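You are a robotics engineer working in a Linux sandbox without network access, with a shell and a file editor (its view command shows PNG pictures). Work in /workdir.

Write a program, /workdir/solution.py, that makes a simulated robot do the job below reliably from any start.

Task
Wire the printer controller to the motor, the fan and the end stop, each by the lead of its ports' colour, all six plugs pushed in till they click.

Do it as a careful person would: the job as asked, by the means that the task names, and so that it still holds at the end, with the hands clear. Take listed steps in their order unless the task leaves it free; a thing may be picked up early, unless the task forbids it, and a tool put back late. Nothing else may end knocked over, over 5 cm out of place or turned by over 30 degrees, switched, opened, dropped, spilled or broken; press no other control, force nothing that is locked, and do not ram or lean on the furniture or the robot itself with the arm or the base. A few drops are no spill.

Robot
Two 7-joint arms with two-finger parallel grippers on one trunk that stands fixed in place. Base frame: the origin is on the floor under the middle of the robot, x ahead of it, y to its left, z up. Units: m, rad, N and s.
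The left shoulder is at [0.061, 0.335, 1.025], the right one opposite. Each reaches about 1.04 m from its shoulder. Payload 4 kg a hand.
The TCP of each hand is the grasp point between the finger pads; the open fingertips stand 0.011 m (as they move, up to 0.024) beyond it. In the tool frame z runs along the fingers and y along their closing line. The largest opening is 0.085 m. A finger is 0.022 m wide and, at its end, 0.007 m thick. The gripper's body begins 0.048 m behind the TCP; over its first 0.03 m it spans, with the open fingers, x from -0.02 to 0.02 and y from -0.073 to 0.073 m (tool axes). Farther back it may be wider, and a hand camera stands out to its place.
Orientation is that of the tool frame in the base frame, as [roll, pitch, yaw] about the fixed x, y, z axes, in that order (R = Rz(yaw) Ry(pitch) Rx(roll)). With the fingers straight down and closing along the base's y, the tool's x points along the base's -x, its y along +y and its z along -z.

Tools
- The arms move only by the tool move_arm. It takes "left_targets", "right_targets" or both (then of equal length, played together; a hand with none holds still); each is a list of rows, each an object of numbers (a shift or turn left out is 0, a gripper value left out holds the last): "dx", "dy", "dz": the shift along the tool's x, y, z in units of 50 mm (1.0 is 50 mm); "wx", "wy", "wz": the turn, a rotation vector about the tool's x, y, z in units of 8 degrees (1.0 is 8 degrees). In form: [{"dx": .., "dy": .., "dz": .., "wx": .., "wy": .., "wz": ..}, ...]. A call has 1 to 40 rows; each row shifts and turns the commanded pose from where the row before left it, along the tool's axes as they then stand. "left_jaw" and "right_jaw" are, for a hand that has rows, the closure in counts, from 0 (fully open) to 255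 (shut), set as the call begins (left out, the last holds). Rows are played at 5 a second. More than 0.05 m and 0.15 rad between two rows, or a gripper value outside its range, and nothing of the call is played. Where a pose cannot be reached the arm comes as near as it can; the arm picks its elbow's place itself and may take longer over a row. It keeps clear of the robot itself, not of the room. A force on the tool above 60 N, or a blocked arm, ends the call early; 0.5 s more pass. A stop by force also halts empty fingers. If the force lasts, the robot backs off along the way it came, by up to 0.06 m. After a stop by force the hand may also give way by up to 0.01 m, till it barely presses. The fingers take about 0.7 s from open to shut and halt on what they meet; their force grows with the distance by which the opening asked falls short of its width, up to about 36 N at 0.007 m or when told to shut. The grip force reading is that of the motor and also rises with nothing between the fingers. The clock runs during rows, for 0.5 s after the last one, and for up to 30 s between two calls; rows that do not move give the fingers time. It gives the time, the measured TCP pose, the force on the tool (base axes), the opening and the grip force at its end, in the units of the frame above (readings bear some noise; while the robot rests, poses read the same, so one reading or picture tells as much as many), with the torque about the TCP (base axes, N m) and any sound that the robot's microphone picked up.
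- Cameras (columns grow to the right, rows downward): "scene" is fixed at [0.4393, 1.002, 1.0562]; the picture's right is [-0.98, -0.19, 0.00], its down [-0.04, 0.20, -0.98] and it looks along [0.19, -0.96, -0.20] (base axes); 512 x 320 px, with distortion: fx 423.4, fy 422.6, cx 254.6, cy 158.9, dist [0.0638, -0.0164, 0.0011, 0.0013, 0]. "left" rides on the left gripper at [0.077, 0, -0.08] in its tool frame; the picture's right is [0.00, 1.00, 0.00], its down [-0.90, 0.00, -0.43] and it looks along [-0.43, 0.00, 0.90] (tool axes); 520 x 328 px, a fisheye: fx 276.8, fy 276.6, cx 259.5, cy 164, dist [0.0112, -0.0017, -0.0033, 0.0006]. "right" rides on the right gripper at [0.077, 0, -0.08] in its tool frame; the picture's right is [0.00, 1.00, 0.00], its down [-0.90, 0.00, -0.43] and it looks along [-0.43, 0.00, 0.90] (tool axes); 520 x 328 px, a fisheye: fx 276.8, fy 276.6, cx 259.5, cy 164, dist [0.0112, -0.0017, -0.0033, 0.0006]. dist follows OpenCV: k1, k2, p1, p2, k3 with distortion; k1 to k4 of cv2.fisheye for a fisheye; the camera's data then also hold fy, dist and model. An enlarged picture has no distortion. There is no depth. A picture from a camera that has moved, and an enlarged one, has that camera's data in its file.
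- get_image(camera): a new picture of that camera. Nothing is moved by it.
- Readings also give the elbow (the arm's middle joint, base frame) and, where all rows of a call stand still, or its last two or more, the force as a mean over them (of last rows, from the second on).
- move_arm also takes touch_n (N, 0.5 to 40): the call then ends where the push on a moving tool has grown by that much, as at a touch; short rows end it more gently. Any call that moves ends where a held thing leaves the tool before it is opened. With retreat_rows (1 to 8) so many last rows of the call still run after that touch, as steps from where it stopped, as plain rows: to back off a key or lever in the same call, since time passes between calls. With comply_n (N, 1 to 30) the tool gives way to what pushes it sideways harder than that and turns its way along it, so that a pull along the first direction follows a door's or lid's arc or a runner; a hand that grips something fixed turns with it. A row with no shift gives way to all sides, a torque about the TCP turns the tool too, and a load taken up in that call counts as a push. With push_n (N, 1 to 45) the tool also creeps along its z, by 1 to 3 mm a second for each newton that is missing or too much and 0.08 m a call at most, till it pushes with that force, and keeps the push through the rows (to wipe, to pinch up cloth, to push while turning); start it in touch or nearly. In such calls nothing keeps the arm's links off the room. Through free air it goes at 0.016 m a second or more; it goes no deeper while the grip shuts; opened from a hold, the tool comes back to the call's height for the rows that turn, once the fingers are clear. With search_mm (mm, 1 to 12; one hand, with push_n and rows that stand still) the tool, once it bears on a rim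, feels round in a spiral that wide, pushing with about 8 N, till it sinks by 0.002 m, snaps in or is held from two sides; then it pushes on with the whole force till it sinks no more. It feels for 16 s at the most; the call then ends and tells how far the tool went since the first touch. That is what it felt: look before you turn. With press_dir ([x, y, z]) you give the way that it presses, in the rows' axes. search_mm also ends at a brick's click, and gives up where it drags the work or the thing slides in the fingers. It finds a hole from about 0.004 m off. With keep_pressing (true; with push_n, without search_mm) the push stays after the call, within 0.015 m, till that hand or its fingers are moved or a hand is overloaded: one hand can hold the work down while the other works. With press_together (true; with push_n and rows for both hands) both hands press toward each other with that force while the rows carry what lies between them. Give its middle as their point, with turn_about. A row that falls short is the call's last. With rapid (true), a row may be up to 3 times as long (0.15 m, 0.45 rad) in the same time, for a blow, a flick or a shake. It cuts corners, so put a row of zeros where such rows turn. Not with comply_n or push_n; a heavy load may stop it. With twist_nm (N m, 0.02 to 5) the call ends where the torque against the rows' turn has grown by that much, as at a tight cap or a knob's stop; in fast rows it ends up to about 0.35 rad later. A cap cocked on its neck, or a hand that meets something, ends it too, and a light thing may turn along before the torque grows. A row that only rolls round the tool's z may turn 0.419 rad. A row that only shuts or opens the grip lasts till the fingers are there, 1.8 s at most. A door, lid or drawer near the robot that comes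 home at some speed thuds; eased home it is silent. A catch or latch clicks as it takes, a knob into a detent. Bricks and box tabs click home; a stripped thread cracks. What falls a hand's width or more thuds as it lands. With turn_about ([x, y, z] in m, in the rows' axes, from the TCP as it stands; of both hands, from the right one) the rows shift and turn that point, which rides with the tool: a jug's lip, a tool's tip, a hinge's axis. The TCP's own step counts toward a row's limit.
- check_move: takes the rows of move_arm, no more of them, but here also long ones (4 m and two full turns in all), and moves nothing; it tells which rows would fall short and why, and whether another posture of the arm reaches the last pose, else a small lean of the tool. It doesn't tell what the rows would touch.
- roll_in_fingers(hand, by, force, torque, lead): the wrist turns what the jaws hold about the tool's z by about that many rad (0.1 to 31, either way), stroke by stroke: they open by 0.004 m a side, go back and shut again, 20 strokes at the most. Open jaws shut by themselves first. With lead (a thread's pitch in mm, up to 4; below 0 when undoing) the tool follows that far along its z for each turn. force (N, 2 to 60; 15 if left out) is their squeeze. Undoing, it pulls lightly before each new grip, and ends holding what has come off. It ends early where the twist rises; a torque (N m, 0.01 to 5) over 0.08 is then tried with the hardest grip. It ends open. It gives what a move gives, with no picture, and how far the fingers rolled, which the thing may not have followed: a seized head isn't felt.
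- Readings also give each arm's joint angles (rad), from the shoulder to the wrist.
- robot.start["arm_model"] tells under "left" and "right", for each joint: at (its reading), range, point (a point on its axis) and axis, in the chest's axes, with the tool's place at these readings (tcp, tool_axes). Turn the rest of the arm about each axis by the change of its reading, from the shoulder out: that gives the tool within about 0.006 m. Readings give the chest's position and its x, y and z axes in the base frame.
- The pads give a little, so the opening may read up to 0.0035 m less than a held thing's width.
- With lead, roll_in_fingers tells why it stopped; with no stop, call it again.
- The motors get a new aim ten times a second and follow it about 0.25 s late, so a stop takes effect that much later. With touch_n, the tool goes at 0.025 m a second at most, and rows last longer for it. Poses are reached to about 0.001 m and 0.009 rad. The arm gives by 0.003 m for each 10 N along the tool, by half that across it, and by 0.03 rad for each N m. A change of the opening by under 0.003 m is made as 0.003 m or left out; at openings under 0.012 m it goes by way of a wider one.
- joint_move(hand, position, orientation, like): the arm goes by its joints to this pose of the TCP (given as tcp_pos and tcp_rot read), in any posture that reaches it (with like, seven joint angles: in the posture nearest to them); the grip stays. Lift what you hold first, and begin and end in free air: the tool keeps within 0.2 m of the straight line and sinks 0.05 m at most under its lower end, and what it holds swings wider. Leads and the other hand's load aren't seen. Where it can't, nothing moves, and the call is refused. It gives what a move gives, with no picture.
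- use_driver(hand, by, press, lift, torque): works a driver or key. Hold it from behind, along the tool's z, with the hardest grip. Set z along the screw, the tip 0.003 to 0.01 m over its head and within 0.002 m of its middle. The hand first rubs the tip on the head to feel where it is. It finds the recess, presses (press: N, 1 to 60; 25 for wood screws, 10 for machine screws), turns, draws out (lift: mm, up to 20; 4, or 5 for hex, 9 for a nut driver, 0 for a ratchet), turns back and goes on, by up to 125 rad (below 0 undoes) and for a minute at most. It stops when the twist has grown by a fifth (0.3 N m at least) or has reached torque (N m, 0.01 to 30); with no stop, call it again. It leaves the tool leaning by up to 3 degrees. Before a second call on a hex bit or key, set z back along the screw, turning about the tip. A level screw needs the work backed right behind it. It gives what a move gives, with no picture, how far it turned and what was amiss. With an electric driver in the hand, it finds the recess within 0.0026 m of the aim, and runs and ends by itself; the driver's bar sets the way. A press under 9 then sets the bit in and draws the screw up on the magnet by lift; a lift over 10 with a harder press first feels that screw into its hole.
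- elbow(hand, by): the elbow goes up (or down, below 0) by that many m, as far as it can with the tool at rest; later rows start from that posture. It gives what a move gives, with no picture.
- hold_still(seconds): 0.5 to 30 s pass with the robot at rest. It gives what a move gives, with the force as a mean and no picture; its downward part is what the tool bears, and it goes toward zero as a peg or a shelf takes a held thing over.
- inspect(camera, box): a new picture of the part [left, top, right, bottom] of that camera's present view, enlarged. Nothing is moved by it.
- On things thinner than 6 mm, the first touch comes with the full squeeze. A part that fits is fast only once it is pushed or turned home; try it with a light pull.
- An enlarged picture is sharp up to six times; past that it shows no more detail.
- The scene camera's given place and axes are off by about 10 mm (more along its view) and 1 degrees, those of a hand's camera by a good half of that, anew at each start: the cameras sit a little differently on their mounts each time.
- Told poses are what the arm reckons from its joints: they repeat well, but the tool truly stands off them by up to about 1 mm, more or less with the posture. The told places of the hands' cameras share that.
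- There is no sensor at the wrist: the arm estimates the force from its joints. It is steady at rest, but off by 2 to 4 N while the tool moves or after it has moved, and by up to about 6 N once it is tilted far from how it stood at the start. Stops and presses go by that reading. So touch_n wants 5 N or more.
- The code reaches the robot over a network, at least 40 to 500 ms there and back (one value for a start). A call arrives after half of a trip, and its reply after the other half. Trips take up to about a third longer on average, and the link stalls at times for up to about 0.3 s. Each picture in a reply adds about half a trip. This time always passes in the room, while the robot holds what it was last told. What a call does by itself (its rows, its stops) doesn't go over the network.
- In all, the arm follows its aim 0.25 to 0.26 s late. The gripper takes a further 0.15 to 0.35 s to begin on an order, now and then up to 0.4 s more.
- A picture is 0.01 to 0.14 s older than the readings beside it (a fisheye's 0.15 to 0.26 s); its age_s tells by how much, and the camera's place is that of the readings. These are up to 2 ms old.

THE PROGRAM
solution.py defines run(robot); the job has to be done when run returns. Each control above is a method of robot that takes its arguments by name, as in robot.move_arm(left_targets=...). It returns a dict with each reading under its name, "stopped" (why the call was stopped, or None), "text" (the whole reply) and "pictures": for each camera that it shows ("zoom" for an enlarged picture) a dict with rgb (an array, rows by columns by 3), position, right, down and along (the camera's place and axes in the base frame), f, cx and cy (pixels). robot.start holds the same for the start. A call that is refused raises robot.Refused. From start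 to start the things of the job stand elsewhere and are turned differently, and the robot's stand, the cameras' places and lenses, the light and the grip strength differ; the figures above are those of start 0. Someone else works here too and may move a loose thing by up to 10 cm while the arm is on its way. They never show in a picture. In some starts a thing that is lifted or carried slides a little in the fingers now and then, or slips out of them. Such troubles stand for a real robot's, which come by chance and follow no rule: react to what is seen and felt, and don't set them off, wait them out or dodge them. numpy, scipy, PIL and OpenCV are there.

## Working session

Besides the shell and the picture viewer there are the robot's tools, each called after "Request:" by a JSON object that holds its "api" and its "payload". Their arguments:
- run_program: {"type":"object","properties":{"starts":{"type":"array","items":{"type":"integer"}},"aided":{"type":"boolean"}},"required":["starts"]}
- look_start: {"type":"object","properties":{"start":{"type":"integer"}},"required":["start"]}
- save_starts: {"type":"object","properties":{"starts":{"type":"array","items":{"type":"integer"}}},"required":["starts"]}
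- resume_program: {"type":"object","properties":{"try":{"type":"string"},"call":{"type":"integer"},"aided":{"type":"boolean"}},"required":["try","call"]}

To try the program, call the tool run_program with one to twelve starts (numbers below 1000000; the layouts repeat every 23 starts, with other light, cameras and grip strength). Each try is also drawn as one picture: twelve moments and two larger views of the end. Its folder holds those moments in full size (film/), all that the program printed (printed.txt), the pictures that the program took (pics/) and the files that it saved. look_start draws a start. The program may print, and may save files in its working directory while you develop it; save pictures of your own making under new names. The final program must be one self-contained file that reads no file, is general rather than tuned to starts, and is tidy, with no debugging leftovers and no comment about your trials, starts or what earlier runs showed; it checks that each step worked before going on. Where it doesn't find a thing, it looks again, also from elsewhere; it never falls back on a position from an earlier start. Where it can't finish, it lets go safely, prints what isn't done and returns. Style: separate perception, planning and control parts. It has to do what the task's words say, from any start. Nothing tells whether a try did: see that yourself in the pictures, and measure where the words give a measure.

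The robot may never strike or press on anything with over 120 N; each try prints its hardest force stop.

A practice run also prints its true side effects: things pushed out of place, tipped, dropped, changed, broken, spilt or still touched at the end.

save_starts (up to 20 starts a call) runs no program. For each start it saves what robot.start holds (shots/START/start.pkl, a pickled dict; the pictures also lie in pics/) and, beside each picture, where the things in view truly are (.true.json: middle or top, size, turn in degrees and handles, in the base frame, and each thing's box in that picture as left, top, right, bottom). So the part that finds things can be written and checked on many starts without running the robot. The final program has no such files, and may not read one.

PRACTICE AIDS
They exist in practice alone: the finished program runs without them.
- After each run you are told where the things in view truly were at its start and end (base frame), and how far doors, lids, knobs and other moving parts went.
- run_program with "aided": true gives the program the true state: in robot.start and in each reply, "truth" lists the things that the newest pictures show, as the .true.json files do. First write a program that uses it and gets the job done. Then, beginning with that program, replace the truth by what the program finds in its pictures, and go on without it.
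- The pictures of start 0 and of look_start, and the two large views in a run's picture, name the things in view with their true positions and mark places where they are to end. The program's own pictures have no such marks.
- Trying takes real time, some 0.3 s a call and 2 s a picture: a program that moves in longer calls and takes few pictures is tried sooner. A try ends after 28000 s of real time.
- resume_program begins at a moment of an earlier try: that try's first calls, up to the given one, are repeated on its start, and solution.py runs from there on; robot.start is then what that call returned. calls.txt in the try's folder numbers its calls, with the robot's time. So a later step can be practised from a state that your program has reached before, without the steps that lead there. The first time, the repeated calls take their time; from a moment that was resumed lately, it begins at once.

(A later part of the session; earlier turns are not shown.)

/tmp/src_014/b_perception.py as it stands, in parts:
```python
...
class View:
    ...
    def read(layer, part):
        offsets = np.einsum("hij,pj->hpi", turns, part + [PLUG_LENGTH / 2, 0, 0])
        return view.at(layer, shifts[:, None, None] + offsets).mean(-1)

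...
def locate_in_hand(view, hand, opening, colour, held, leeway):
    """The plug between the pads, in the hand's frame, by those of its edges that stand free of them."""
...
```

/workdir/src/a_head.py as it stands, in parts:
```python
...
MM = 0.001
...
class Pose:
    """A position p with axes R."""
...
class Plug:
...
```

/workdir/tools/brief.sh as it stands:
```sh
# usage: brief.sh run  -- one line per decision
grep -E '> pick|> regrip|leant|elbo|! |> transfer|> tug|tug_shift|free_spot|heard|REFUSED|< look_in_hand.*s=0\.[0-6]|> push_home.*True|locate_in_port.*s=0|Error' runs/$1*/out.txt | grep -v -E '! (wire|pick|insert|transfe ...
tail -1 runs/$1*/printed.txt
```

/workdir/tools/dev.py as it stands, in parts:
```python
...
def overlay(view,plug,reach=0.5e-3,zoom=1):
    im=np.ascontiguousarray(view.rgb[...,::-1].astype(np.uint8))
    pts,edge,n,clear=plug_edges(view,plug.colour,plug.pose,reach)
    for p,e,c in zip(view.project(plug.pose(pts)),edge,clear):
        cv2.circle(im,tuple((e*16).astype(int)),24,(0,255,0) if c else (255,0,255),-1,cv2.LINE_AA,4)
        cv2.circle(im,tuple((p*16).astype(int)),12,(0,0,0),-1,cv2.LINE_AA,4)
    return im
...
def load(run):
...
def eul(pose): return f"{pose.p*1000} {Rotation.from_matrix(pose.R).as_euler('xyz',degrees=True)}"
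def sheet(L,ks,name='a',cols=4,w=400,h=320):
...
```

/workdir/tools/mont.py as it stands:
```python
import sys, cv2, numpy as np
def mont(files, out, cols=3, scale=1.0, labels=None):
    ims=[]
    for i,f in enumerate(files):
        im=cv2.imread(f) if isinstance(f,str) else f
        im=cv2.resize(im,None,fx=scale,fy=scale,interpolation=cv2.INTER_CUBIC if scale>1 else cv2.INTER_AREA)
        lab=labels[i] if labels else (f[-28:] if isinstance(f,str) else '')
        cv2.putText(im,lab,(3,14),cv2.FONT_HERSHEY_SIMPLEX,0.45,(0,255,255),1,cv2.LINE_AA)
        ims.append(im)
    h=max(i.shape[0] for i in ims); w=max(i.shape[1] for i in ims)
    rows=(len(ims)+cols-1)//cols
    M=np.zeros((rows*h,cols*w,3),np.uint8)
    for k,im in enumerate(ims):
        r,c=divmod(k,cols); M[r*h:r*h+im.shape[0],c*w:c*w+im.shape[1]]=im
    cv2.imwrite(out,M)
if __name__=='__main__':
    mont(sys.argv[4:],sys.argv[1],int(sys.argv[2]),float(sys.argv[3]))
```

```bash
cd /workdir && sh tools/brief.sh 015_start9; echo; sh tools/brief.sh 015_start1
```

```text
> pick( (yellow <[851.71 176.29  72.8]> s=0.91) (back 16.5 lean 0 roll -17 gap 2.5 h 0) cost 3.72 stretch 0.709
> regrip( )
= free_spot() -> <[696.68 187.91  89.8]> 0.2s
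#61 t132 T30 <[670.3 225.4 793.8] [179.8 10.2 -91.4]> F [-5.7, -30.4, 1.6] o 15.6 heard: snap
> transfer( controller/yellow <[669.38 247.8 775.2 ] [ 0. 0. 89.8]> end stop/yellow )
#70 t155 T40 <[660.3 202. 788.8] [-145.4 9.6 -83.4]> F [1.4, -0.1, -0.6] o 18.7 heard: pop
#79 t183 T30 <[824.6 228.9 789.4] [-145.6 8. -85.5]> F [3.5, -26.9, -4.0] o 18.7 heard: snap
> pick( (red <[608.64 222.75  75.1]> s=0.98) (back 16.5 lean 12 roll 0 gap 5.0 h 1) cost 0.00 stretch 0.562
#106 t236 T21 <[619.9 227.3 796.8] [179.8 11. -90.7]> F [0.3, -13.7, -2.1] o 12.8 heard: snap
> transfer( controller/red <[619.38 247.94 775.2 ] [ 0. 0. 89.8]> fan/red )
#115 t257 T40 <[610.7 202.3 789. ] [-145.6 9.8 -83.4]> F [1.5, 0.3, -1.3] o 16.7 heard: pop
#123 t280 T21 <[750.4 228.4 788.9] [-145.7 9.2 -84.1]> F [0.3, -13.0, -1.1] o 16.7 heard: snap
#135 t300 elbo 0 {'hand': 'left', 'by': -0.05627934134503327} <[480. 139.7 859.9] [144.8 -4.3 -87.7]> F [0.4, 0.4, 0.6] o 85.1
> pick( (blue <[395.18 129.05  106.3]> s=0.89) (back 16.5 lean 12 roll 0 gap 5.0 h 1) cost 0.00 stretch 0.459
< look_in_hand (blue <[-16.75 1.03 25.34] [-180. -11.9 180. ]> s=0.66)
< look_in_hand (blue <[-16.56 1.25 25.39] [ 180. -11.9 -180. ]> s=0.64)
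#151 t337 T21 <[460.4 227.8 797.2] [179.8 10.5 -90.3]> F [-0.3, -20.3, -1.4] o 18.0 heard: snap
#161 t355 elbo 0 {'hand': 'left', 'by': -0.036360379803916314} <[600.5 206. 865.9] [148.8 -5.3 -87.9]> F [-0.5, 0.2, 1.2] o 85.1 left hand out of reach, approached as far
#164 t360 elbo 0 {'hand': 'left', 'by': -0.11378171746812994} <[526.9 204.4 886.3] [179.9 -4.8 -89.9]> F [-0.8, 1.5, 0.3] o 85.1
> pick( (blue <[524.6 194.29  90.5]> s=0.96) (back 16.5 lean 12 roll 0 gap 5.0 h 1) cost 0.00 stretch 0.517
< look_in_hand (blue <[-17. 1.2 25.18] [180. -11.9 180. ]> s=0.63)
< look_in_hand (blue <[-17.33 1.11 25.52] [ 180. -12. -180.]> s=0.63)
#178 t391 T21 <[570.2 227. 796.5] [179.7 10.8 -90.3]> F [1.3, -15.6, -0.9] o 18.0 heard: snap
> pick( (red <[586.2 196.65  117.3]> s=1.00) (back 16.5 lean 12 roll 0 gap 5.0 h 1) cost 0.00 stretch 0.605
#203 t441 T21 <[620.1 227.7 797.1] [179.9 11.2 -90.3]> F [-1.5, -13.3, -1.2] o 12.8 heard: snap
#213 t460 elbo 0 {'hand': 'left', 'by': -0.12382982232746888} <[629.2 226.2 878.5] [-145.2 -3.8 -92.7]> F [2.3, -1.1, -2.2] o 85.1
> pick( (yellow <[718.53 216.78  91.7]> s=1.00) (back 16.5 lean 12 roll 0 gap 5.0 h 1) cost 0.00 stretch 0.692
< look_in_hand (yellow <[-17.15 0.72 25.48] [-180. -11.8 180. ]> s=0.61)
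#229 t495 T21 <[670.1 227. 796.9] [179.7 10.9 -90.6]> F [-1.4, -13.1, -2.8] o 15.6 heard: snap
= locate_in_port(V234 controller/blue ) -> (blue <[569.33 248.01 775.07] [ 1.1 0.3 88.7]> s=0.98) 0.3s
= locate_in_port(V234 controller/red ) -> (red <[619.13 247.84 775.28] [-0.1 0.4 90. ]> s=0.97) 0.1s
= locate_in_port(V238 fan/red ) -> (red <[759.22 248.1 774.88] [ 0.1 1.2 90. ]> s=0.94) 0.1s
Done: all six plugs clicked and are seen to be home.

> pick( (yellow <[848. 338.02 747.11] [ 0.2 0.3 111.1]> s=0.92) (back 16.5 lean 6 roll -17 gap 2.5 h 0) cost 3.58 stretch 0.721
> regrip( )
= free_spot() -> <[728.38 246.97  90.3]> 0.2s
< look_in_hand (yellow <[-29.16 -0.25 29.36] [179.9 -28.4 179.9]> s=0.69)
> regrip( )
= free_spot() -> <[708.03 306.85  90.3]> 0.2s
#67 t169 T21 <[670.7 322.4 799.5] [-180. 15.1 -90. ]> F [-1.2, -12.8, -0.9] o 15.6 heard: snap
> transfer( controller/yellow <[670.23 346.8 774.01] [ 0. 0. 90.3]> end stop/yellow )
#76 t192 T40 <[661.9 300.5 787.8] [-145.6 9.8 -83.2]> F [0.8, -1.8, 0.0] o 18.7 heard: pop
#84 t218 T21 <[826.8 327.3 789.8] [-145.9 8.1 -84.2]> F [-1.5, -10.4, 3.1] o 18.7 heard: snap
#96 t242 elbo 0 {'hand': 'left', 'by': -0.05115901502662693} <[588.3 244.5 869. ] [144.9 -4. -86.7]> F [-0.9, 0.7, -0.6] o 85.2 left hand out of reach, approached as far 
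> pick( (blue <[506.29 234.37  91.3]> s=0.90) (back 16.5 lean 12 roll 0 gap 5.0 h 1) cost 0.00 stretch 0.485
#112 t283 T21 <[460.1 326.3 795.3] [-180. 10.5 -90.3]> F [-0.4, -15.9, 2.8] o 18.0 heard: snap
#118 t296 elbo 0 {'hand': 'left', 'by': -0.10001766745150215} <[ 526.5 211. 1024.4] [-180. 0.1 -89.8]> F [1.3, 1.0, 0.0] o 85.2
#123 t305 elbo 0 {'hand': 'left', 'by': -0.03386822168928222} <[612.3 305. 877.1] [151. -4.8 -87.3]> F [0.4, 0.4, -0.6] o 85.2 left hand out of reach, approached as far a
#126 t311 elbo 0 {'hand': 'left', 'by': -0.1076143959050857} <[540.8 302.7 893. ] [179.8 -5. -89.6]> F [0.0, 0.2, -1.1] o 85.2
> pick( (red <[542.05 292.25  100.2]> s=0.96) (back 16.5 lean 12 roll 0 gap 5.0 h 1) cost 0.00 stretch 0.514
#140 t347 T21 <[620.7 325.3 796. ] [179.7 11.5 -90.1]> F [-2.4, -14.7, 1.7] o 12.7 heard: snap
> pick( (blue <[653.04 251.31 745.71] [-0.4 5.1 33.4]> s=0.91) (back 16.5 lean 12 roll 0 gap 5.0 h 1) cost 0.00 stretch 0.558
#164 t407 T21 <[570.8 326.6 793. ] [179.8 11.3 -90.1]> F [-0.4, -14.6, 2.8] o 18.0 heard: snap
> pick( (red <[639.08 308.6  116.2]> s=0.98) (back 16.5 lean 12 roll 0 gap 5.0 h 1) cost 0.00 stretch 0.626
#189 t466 T21 <[760.8 324.7 796.9] [-179.9 10.9 -90. ]> F [-1.1, -11.1, -0.2] o 12.7 heard: snap
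> pick( (yellow <[736.75 308.44  88.]> s=0.93) (back 16.5 lean 18 roll 0 gap 5.0 h 1) cost 0.17 stretch 0.688
#216 t532 move 10 <[670.8 322.4 797.4] [-179.9 16.9 -90.3]> F [-1.2, -14.2, -1.2] o 15.6 heard: snap
= locate_in_port(V220 controller/red ) -> (red <[620.56 345.88 774.15] [ 0. 0.6 90.2]> s=0.97) 0.1s
= locate_in_port(V220 controller/yellow ) -> (yellow <[670.99 346.2 774.03] [-0.2 1.9 91. ]> s=0.98) 0.1s
= locate_in_port(V222 motor/blue ) -> (blue <[460.58 345.64 772.89] [-0. 0.2 90.2]> s=0.97) 0.2s
= locate_in_port(V224 fan/red ) -> (red <[760.48 345.75 775.22] [-0.1 0.6 89.8]> s=0.95) 0.2s
Done: all six plugs clicked and are seen to be home.
```

View /workdir/runs/015_start1/film.png

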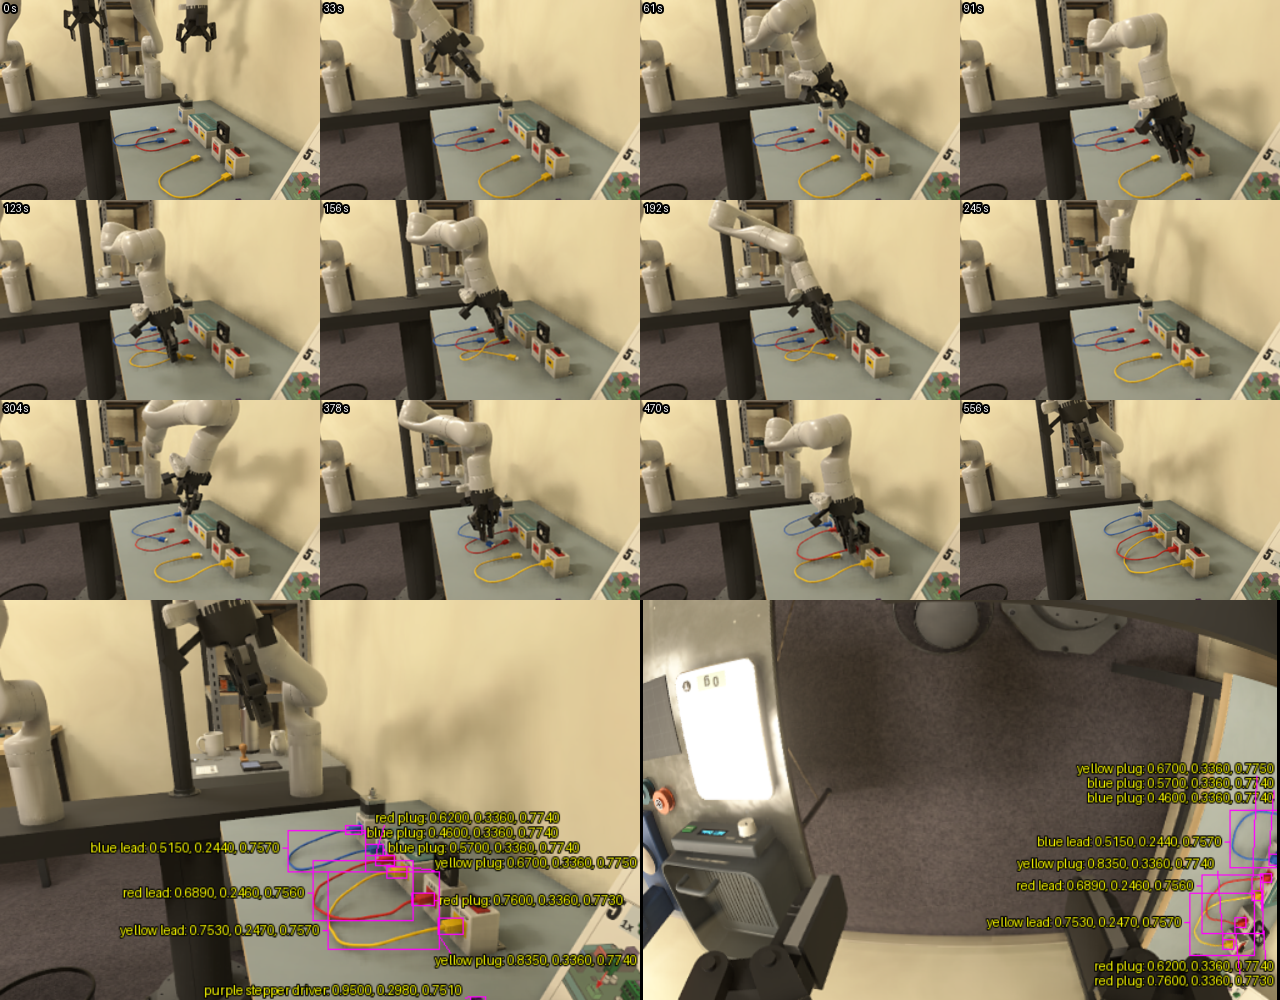

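```bash
cd /workdir && grep -E '#(13[0-5]|15[7-9]|16[0-4]|20[9]|21[0-4]) t' runs/015_start9/out.txt | sed -E 's/\{[^}]*\}//; s/F \[[^]]*\]//' | cut -c1-220; echo; sed -n '/> regrip/,/> insert/p' runs/015_start1/out.txt | sed -E 's/ q \[[^]]*\]( e \[[^]]*\])?//' | cut -c1-200; python3 - <<'EOF'
exec(open('/workdir/tools/dev.py').read())
L=load('015_start1'); print([k for k in L]); sheet(L,[k for k in L if 30<k<70][:12])
EOF
```

```text
   #131 t295 move 11  <[399.7  56.9 874.9] [180.   30.2 -90.2]>  o 85.1 q [1.5, 1.3, 1.5, 1.5, 2.4, -1.6, -1.6] e [0.09, -0.07, 1.15]
   #133 t298 move 13  <[480.3 139.8 860.1] [144.8  -4.3 -87.7]>  o 85.1 q [0.7, 1.1, 1.0, 1.1, 2.3, -1.9, -1.4] e [0.36, 0.1, 1.2]
   #135 t300 elbo 0  <[480.  139.7 859.9] [144.8  -4.3 -87.7]>  o 85.1 q [0.7, 1.2, 1.2, 1.1, 2.1, -2.0, -1.2] e [0.36, 0.07, 1.16]
   #157 t350 move 10  <[527.3 119.3 874.8] [179.9  29.6 -90. ]>  o 85.1 q [1.2, 1.3, 1.5, 1.3, 2.4, -1.6, -1.5] e [0.21, -0.04, 1.15]
   #159 t354 move 13  <[600.5 206.  865.9] [148.8  -5.3 -87.9]>  o 85.1 q [0.3, 1.2, 0.7, 0.5, 2.4, -2.1, -1.5] e [0.45, 0.22, 1.15]
   #161 t355 elbo 0  <[600.5 206.  865.9] [148.8  -5.3 -87.9]>  o 85.1 q [0.3, 1.2, 0.7, 0.5, 2.4, -2.1, -1.5] e [0.45, 0.22, 1.15] left hand out of reach, approached as far as the arm can: row 1
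   #162 t358 move 10  <[527.2 204.  886.2] [179.8  -4.8 -89.8]>  o 85.1 q [0.8, 0.7, 0.9, 1.7, 2.4, -1.1, -1.2] e [0.26, 0.14, 1.34]
   #164 t360 elbo 0  <[526.9 204.4 886.3] [179.9  -4.8 -89.9]>  o 85.1 q [1.0, 1.1, 1.5, 1.7, 2.0, -1.5, -0.9] e [0.28, 0.04, 1.23]
   #209 t455 move 12  <[708.8 148.2 876.7] [-173.    28.8  -86.6]>  o 85.1 q [0.7, 1.3, 1.4, 0.5, 2.4, -1.7, -1.8] e [0.37, 0.06, 1.12]
   #211 t458 move 12  <[629.2 225.7 879. ] [-145.1   -3.8  -92.7]>  o 85.1 q [0.9, 0.7, 1.0, 2.0, 1.5, -0.6, -0.3] e [0.25, 0.12, 1.33]
   #213 t460 elbo 0  <[629.2 226.2 878.5] [-145.2   -3.8  -92.7]>  o 85.1 q [1.0, 1.1, 1.5, 2.0, 1.4, -1.1, -0.4] e [0.26, 0.02, 1.22]
   #214 t463 move 11  <[721.7 229.3 887.2] [-179.8   -4.9  -90.3]>  o 85.1 q [0.4, 1.2, 1.3, 0.8, 1.9, -1.7, -1.3] e [0.42, 0.17, 1.17]

 > regrip( )
   > bring_down( to_stay=False)
     = free_spot() -> <[728.38 246.97 745.9 ] [ 0.   0.  90.3]> 0.2s
     #47 t115 move 10 {'touch_n': 10} <[728.7 227.1 794.7] [180.    5.6 -89.6]> F [-0.4, 0.4, -1.9] o 16.8
     > lower_load( )
       #48 t118 move 10 {'touch_n': 7} <[729.  227.7 772.8] [-179.9    5.6  -89.6]> F [-1.8, -0.1, 4.3] o 16.8
   < bring_down <[728.38 246.97 745.9 ] [ 0.   0.  90.3]>
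   #49 t120 move 6 {'left_jaw': 190} <[728.9 227.6 772.9] [180.    5.6 -89.6]> F [-0.1, -0.5, 0.5] o 21.1
   #50 t123 move 6 {'touch_n': 7} <[728.5 225.  767.9] [-179.8   12.1  -89.7]> F [1.3, 1.0, 4.2] o 21.1
   > close_on( Plug(yellow <[728.38 246.97 745.9 ] [ 0.   0.  90.3]> s=0.00) Grip(Style(back 16.5 lean 12 roll 0 gap 3.0 h 1) cost 0.00 stretch 0.691 <[728.5  225.95 767.16] [-180.    12.   -89.7]>) )
     #51 t125 move 6 {'left_jaw': 255} <[728.7 225.3 768.1] [-179.8   12.1  -89.8]> F [1.5, 0.0, 4.9] o 15.6
   > look_in_hand( [4, 1, 1, 0.3000, 5, 0.3000] )
     #52 inspect [222, 185, 310, 273]
   < look_in_hand Plug(yellow <[-29.16  -0.25  29.36] [179.9 -28.4 179.9]> s=0.69)
   > lift( )
     #53 t129 move 5 {'touch_n': 12} <[728.7 206.  811.1] [180.   12.1 -89.8]> F [1.4, 0.3, -0.4] o 15.6
 > holds_well( controller/yellow )
 < holds_well False
 > regrip( )
   > bring_down( to_stay=False)
     = free_spot() -> <[708.03 306.85 745.9 ] [ 0.   0.  90.3]> 0.2s
     #54 t136 move 8 {'touch_n': 10} <[707.7 266.9 783.5] [179.8  28.7 -89.8]> F [0.9, 0.5, -2.9] o 15.6
     > lower_load( )
       #55 t138 move 8 {'touch_n': 7} <[708.1 266.9 771. ] [179.8  28.7 -89.8]> F [0.4, -0.2, 1.1] o 15.6 stopped in row 8 (left hand): the force on the tool changed by as much as was asked; the comma
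   < bring_down <[708.03 306.85 745.9 ] [ 0.   0.  90.3]>
   #56 t141 move 6 {'left_jaw': 190} <[708.1 266.9 771. ] [179.8  28.7 -89.8]> F [0.6, -0.4, -0.3] o 21.1
   #57 t144 move 14 {'touch_n': 7} <[708.1 285.7 773.2] [-179.7   12.1  -89.5]> F [2.3, -1.6, -0.2] o 21.6 stopped in row 12 (left hand): the force on the tool changed by as much as was asked; the com
   > close_on( Plug(yellow <[708.03 306.85 745.9 ] [ 0.   0.  90.3]> s=0.00) Grip(Style(back 16.5 lean 12 roll 0 gap 3.0 h 1) cost 0.00 stretch 0.659 <[708.15 285.83 767.16] [-180.    12.   -89.7]>) )
     #58 t147 move 6 {'left_jaw': 255} <[708.3 285.8 774. ] [-179.6   12.3  -89.5]> F [2.5, -0.6, 1.5] o 15.6
   > look_in_hand( [4, 1, 1, 0.3000, 5, 0.3000] )
     #59 inspect [222, 174, 310, 262]
   < look_in_hand Plug(yellow <[-15.63  -0.04  31.69] [-179.9  -16.2 -179.9]> s=1.00)
   > lift( )
     #60 t151 move 5 {'touch_n': 12} <[708.4 265.8 816.6] [-179.7   12.1  -89.5]> F [0.8, 0.7, 0.2] o 15.6
 > insert( controller/yellow )
[7, 9, 11, 13, 15, 17, 19, 21, 23, 25, 27, 29, 31, 33, 35, 37, 39, 52, 59, 62, 79, 89, 91, 93, 95, 98, 104, 107, 117, 120, 122, 125, 132, 135, 145, 147, 149, 151, 159, 169, 171, 173, 175, 181, 184, 194, 196, 198, 200, 206, 209, 220, 222, 224, 226]
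```

View /workdir/view/a.png

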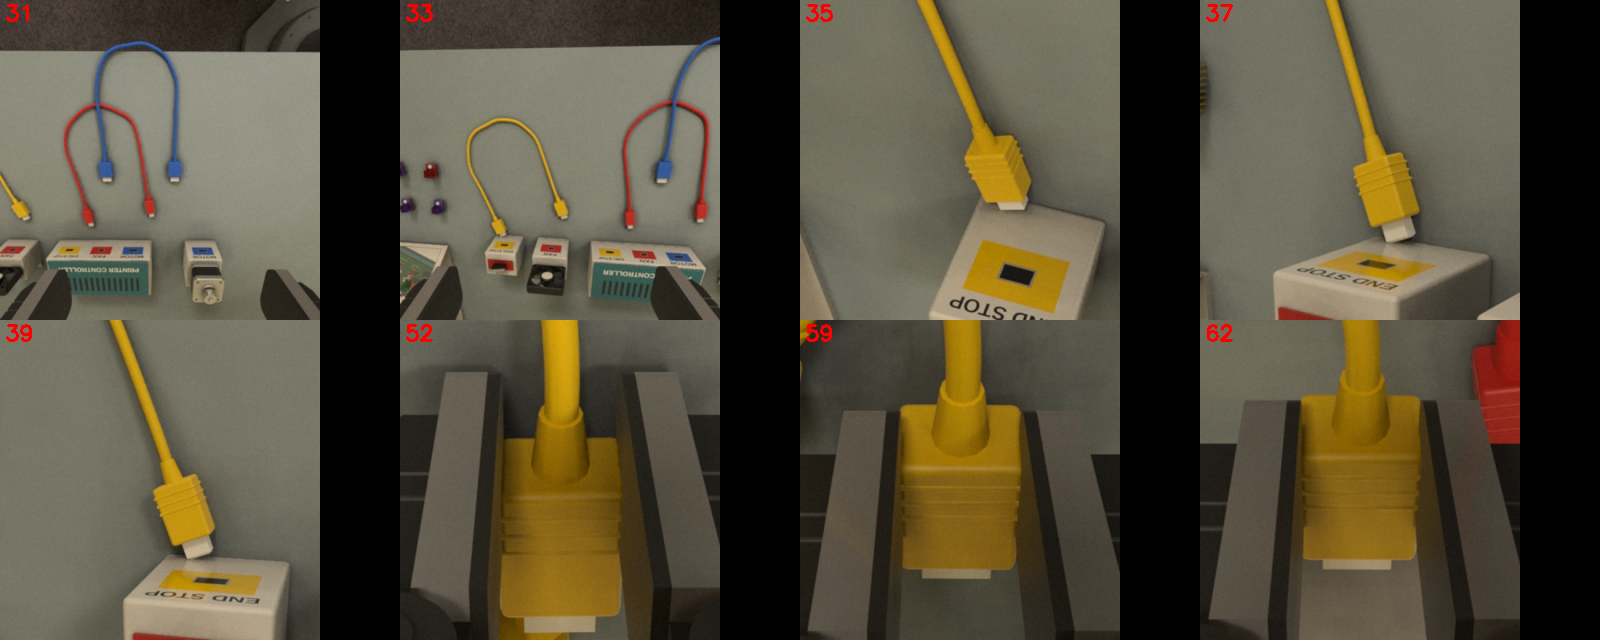

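```bash
cd /workdir && grep -E 'calibrate' runs/015_start*/out.txt | cut -c1-700; sed -n '/> insert/,/> let_go/p' runs/015_start9/out.txt | sed -E 's/ q \[[^]]*\]( e \[[^]]*\])?//' | cut -c1-180 | head -48; python3 - <<'EOF'
exec(open('/workdir/tools/dev.py').read())
L=load('015_start9'); ims=[]
for k,c in [(k,c) for k,c in ((143,'blue'),(146,'blue'),(170,'blue'),(173,'blue'),(221,'yellow'),(224,'yellow'),(98,'red'),(101,'red'),(195,'red'),(198,'red')) if k in L]:
    e=L[k]; held=Pose([-16.7*MM,0,25.4*MM],Rotation.from_euler('xyz',[180,-12,180],degrees=True).as_matrix())
    p=locate_in_hand(e['view'],e['hand'],e['opening'],c,held,(3,1,3,.3,8,.3)); print(k,eul(p.pose),p.score)
    ims.append(overlay(e['view'],Plug(c,e['hand']@p.pose)))
print(list(L)); mont(ims[:8],'view/a.png',4,0.8)
EOF
```

```text
runs/015_start1/out.txt:     = calibrate() -> [<[-2.64  1.58  8.96] [ 0.3  0.  -0.1]>, Row controller<[620.23 346.5  774.01] [ 0.   0.  90.3]> motor<[459.96 346.44 772.91] [ 0.   0.  90.3]> fan<[760.73 346.29 775.06] [ 0.   0.  90.4]> end stop<[835.63 346.55 775.22] [ 0.   0.  90.5]>, [0.06 0.07 0.06 0.12 0.08 0.11 0.3  0.16 0.15 0.14 0.11 0.11 0.17 0.17 0.09 0.11 0.27 0.04]] 0.3s
runs/015_start9/out.txt:     = calibrate() -> [<[2.17 5.39 2.43] [ 0.2  0.  -0.3]>, Row controller<[619.38 247.94 775.2 ] [ 0.   0.  89.8]> motor<[459.56 248.47 774.79] [ 0.   0.  89.9]> fan<[759.48 248.42 774.85] [ 0.   0.  89.8]> end stop<[834.14 247.63 775.43] [ 0.   0.  89.9]>, [0.06 0.05 0.09 0.1  0.16 0.14 0.16 0.11 0.12 0.26 0.08 0.14 0.24 0.22 0.13 0.11 0.08 0.08]] 0.1s
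 > insert( controller/yellow )
   #54 t117 move 7 {'touch_n': 10} <[669.4 164.2 796.3] [-179.8   12.6  -90.2]> F [1.3, 0.2, -1.8] o 15.6
   > check_hold( controller/yellow )
     > look_in_hand( [3, 1, 3, 0.3000, 8, 0.3000] )
       #55 inspect [211, 185, 299, 273]
     < look_in_hand Plug(yellow <[-20.05   0.82  22.87] [179.9 -13.  179.9]> s=1.00)
   > push_home( controller/yellow feel=False)
     #56 t120 move 6 {'touch_n': 12} <[670.1 197.2 793.5] [179.8  12.8 -90.3]> F [1.8, 0.2, -1.3] o 15.6
     #57 t121 move 4 {'touch_n': 8} <[670.2 202.9 793.1] [179.8  12.8 -90.2]> F [1.2, -0.1, -1.5] o 15.6
     #58 t122 move 4 {'touch_n': 8} <[670.6 207.9 793. ] [-180.    13.2  -90.2]> F [1.0, 0.2, -1.3] o 15.6
     #59 t124 move 4 {'touch_n': 8} <[669.  212.7 792.9] [-180.    13.2  -90.2]> F [1.2, -1.0, -0.7] o 15.6
     #60 t128 move 20 {'touch_n': 21} <[669.7 219.5 793.3] [179.7  11.9 -91.4]> F [-2.2, -18.5, 1.4] o 15.6
     #61 t132 move 19 {'touch_n': 30} <[670.3 225.4 793.8] [179.8  10.2 -91.4]> F [-5.7, -30.4, 1.6] o 15.6 heard: snap
     #62 t135 move 9  <[669.9 225.3 793.1] [179.7  11.6 -91.4]> F [-2.2, -21.1, -0.3] o 15.6
   < push_home True
   > let_go( )
   > insert( end stop/yellow )
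     #72 t168 move 12 {'touch_n': 10} <[825.7 173.6 789.9] [-145.4    9.6  -83.4]> F [1.7, 0.0, -0.6] o 18.7
     > check_hold( end stop/yellow )
       > look_in_hand( [3, 1, 3, 8, 8, 0.3000] )
         #73 inspect [211, 175, 299, 279]
       < look_in_hand Plug(yellow <[-16.88   0.63  20.86] [-146.7  -11.7 -179.8]> s=0.96)
     > push_home( end stop/yellow feel=False)
       #74 t170 move 5 {'touch_n': 12} <[825.  200.6 790.2] [-145.4    9.6  -83.4]> F [0.3, -0.6, -2.3] o 18.7
       #75 t172 move 5 {'touch_n': 8} <[825.8 207.7 788.5] [-145.4    9.6  -83.4]> F [0.4, -0.6, -1.3] o 18.7
       #76 t173 move 4 {'touch_n': 8} <[825.5 213.1 789.7] [-145.4    9.6  -83.4]> F [0.5, -0.2, -1.1] o 18.7
       #77 t174 move 4 {'touch_n': 8} <[825.4 216.5 789.4] [-145.4    9.6  -83.4]> F [0.5, -0.8, -1.5] o 18.7
       #78 t179 move 21 {'touch_n': 21} <[824.9 226.2 789.5] [-145.5    8.9  -84.3]> F [2.2, -11.8, -2.7] o 18.7
       #79 t183 move 19 {'touch_n': 30} <[824.6 228.9 789.4] [-145.6    8.   -85.5]> F [3.5, -26.9, -4.0] o 18.7 heard: snap
       #80 t186 move 9  <[824.9 228.8 789.3] [-145.6    8.4  -84.7]> F [3.8, -17.1, -4.3] o 18.7
     < push_home True
     > let_go( )
 > insert( controller/red )
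   #100 t224 move 8 {'touch_n': 10} <[620.  171.3 796.7] [-179.7   12.   -90.3]> F [1.0, -0.2, 0.2] o 12.8
   > check_hold( controller/red )
     > look_in_hand( [3, 1, 3, 0.3000, 8, 0.3000] )
       #101 inspect [212, 177, 300, 265]
     < look_in_hand Plug(red <[-16.06   0.94  24.48] [-179.9  -12.6  179.7]> s=0.79)
   > push_home( controller/red feel=False)
     #102 t227 move 5 {'touch_n': 12} <[619.7 200.  796.2] [179.8  12.2 -90. ]> F [0.7, -0.8, -1.1] o 12.8
     #103 t228 move 5 {'touch_n': 8} <[621.4 206.2 795.9] [-180.    11.6  -90. ]> F [0.9, -0.9, -1.0] o 12.8
     #104 t230 move 4 {'touch_n': 8} <[619.9 211.5 796.9] [179.9  12.  -90.3]> F [0.5, -1.4, -0.4] o 12.8
     #105 t231 move 4 {'touch_n': 8} <[619.9 216.1 796.5] [179.9  12.  -90.3]> F [0.6, -1.5, -0.3] o 12.8
     #106 t236 move 20 {'touch_n': 21} <[619.9 227.3 796.8] [179.8  11.  -90.7]> F [0.3, -13.7, -2.1] o 12.8 heard: snap
     #107 t237 move 6  <[620.  227.2 796.7] [179.8  11.4 -90.5]> F [0.1, -6.9, -2.2] o 12.8
   < push_home True
   > let_go( )
   > insert( fan/red )
143 [-16.87   1.03  25.48] [-179.97  -11.91  179.98] 0.6724137931034483
146 [-16.54   1.23  25.37] [179.99 -11.94 179.99] 0.6347826086956522
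170 [-17.17   1.2   25.41] [180.   -12.08 179.99] 0.631578947368421
173 [-17.32   1.09  25.5 ] [ 179.99  -12.   -179.99] 0.631578947368421
221 [-16.31   0.95  24.54] [-179.93  -12.5   179.65] 0.72
224 [-17.29   1.15  25.74] [179.97 -12.01 179.96] 1.0
98 [-16.48   0.83  24.97] [179.96 -12.42 179.96] 1.0
101 [-16.12   0.94  24.53] [-179.95  -12.55  179.74] 0.7647058823529411
195 [-16.41   1.59  24.97] [-179.91  -12.53  179.73] 0.7710843373493976
198 [-16.01   1.27  24.58] [-179.92  -12.77  179.69] 0.7857142857142857
[7, 9, 11, 13, 15, 17, 19, 21, 23, 25, 27, 29, 31, 33, 35, 37, 39, 52, 55, 73, 84, 86, 88, 90, 92, 98, 101, 118, 128, 130, 132, 134, 137, 143, 146, 156, 158, 160, 163, 170, 173, 183, 185, 187, 189, 195, 198, 208, 210, 212, 215, 221, 224, 234, 236, 238, 240]
```

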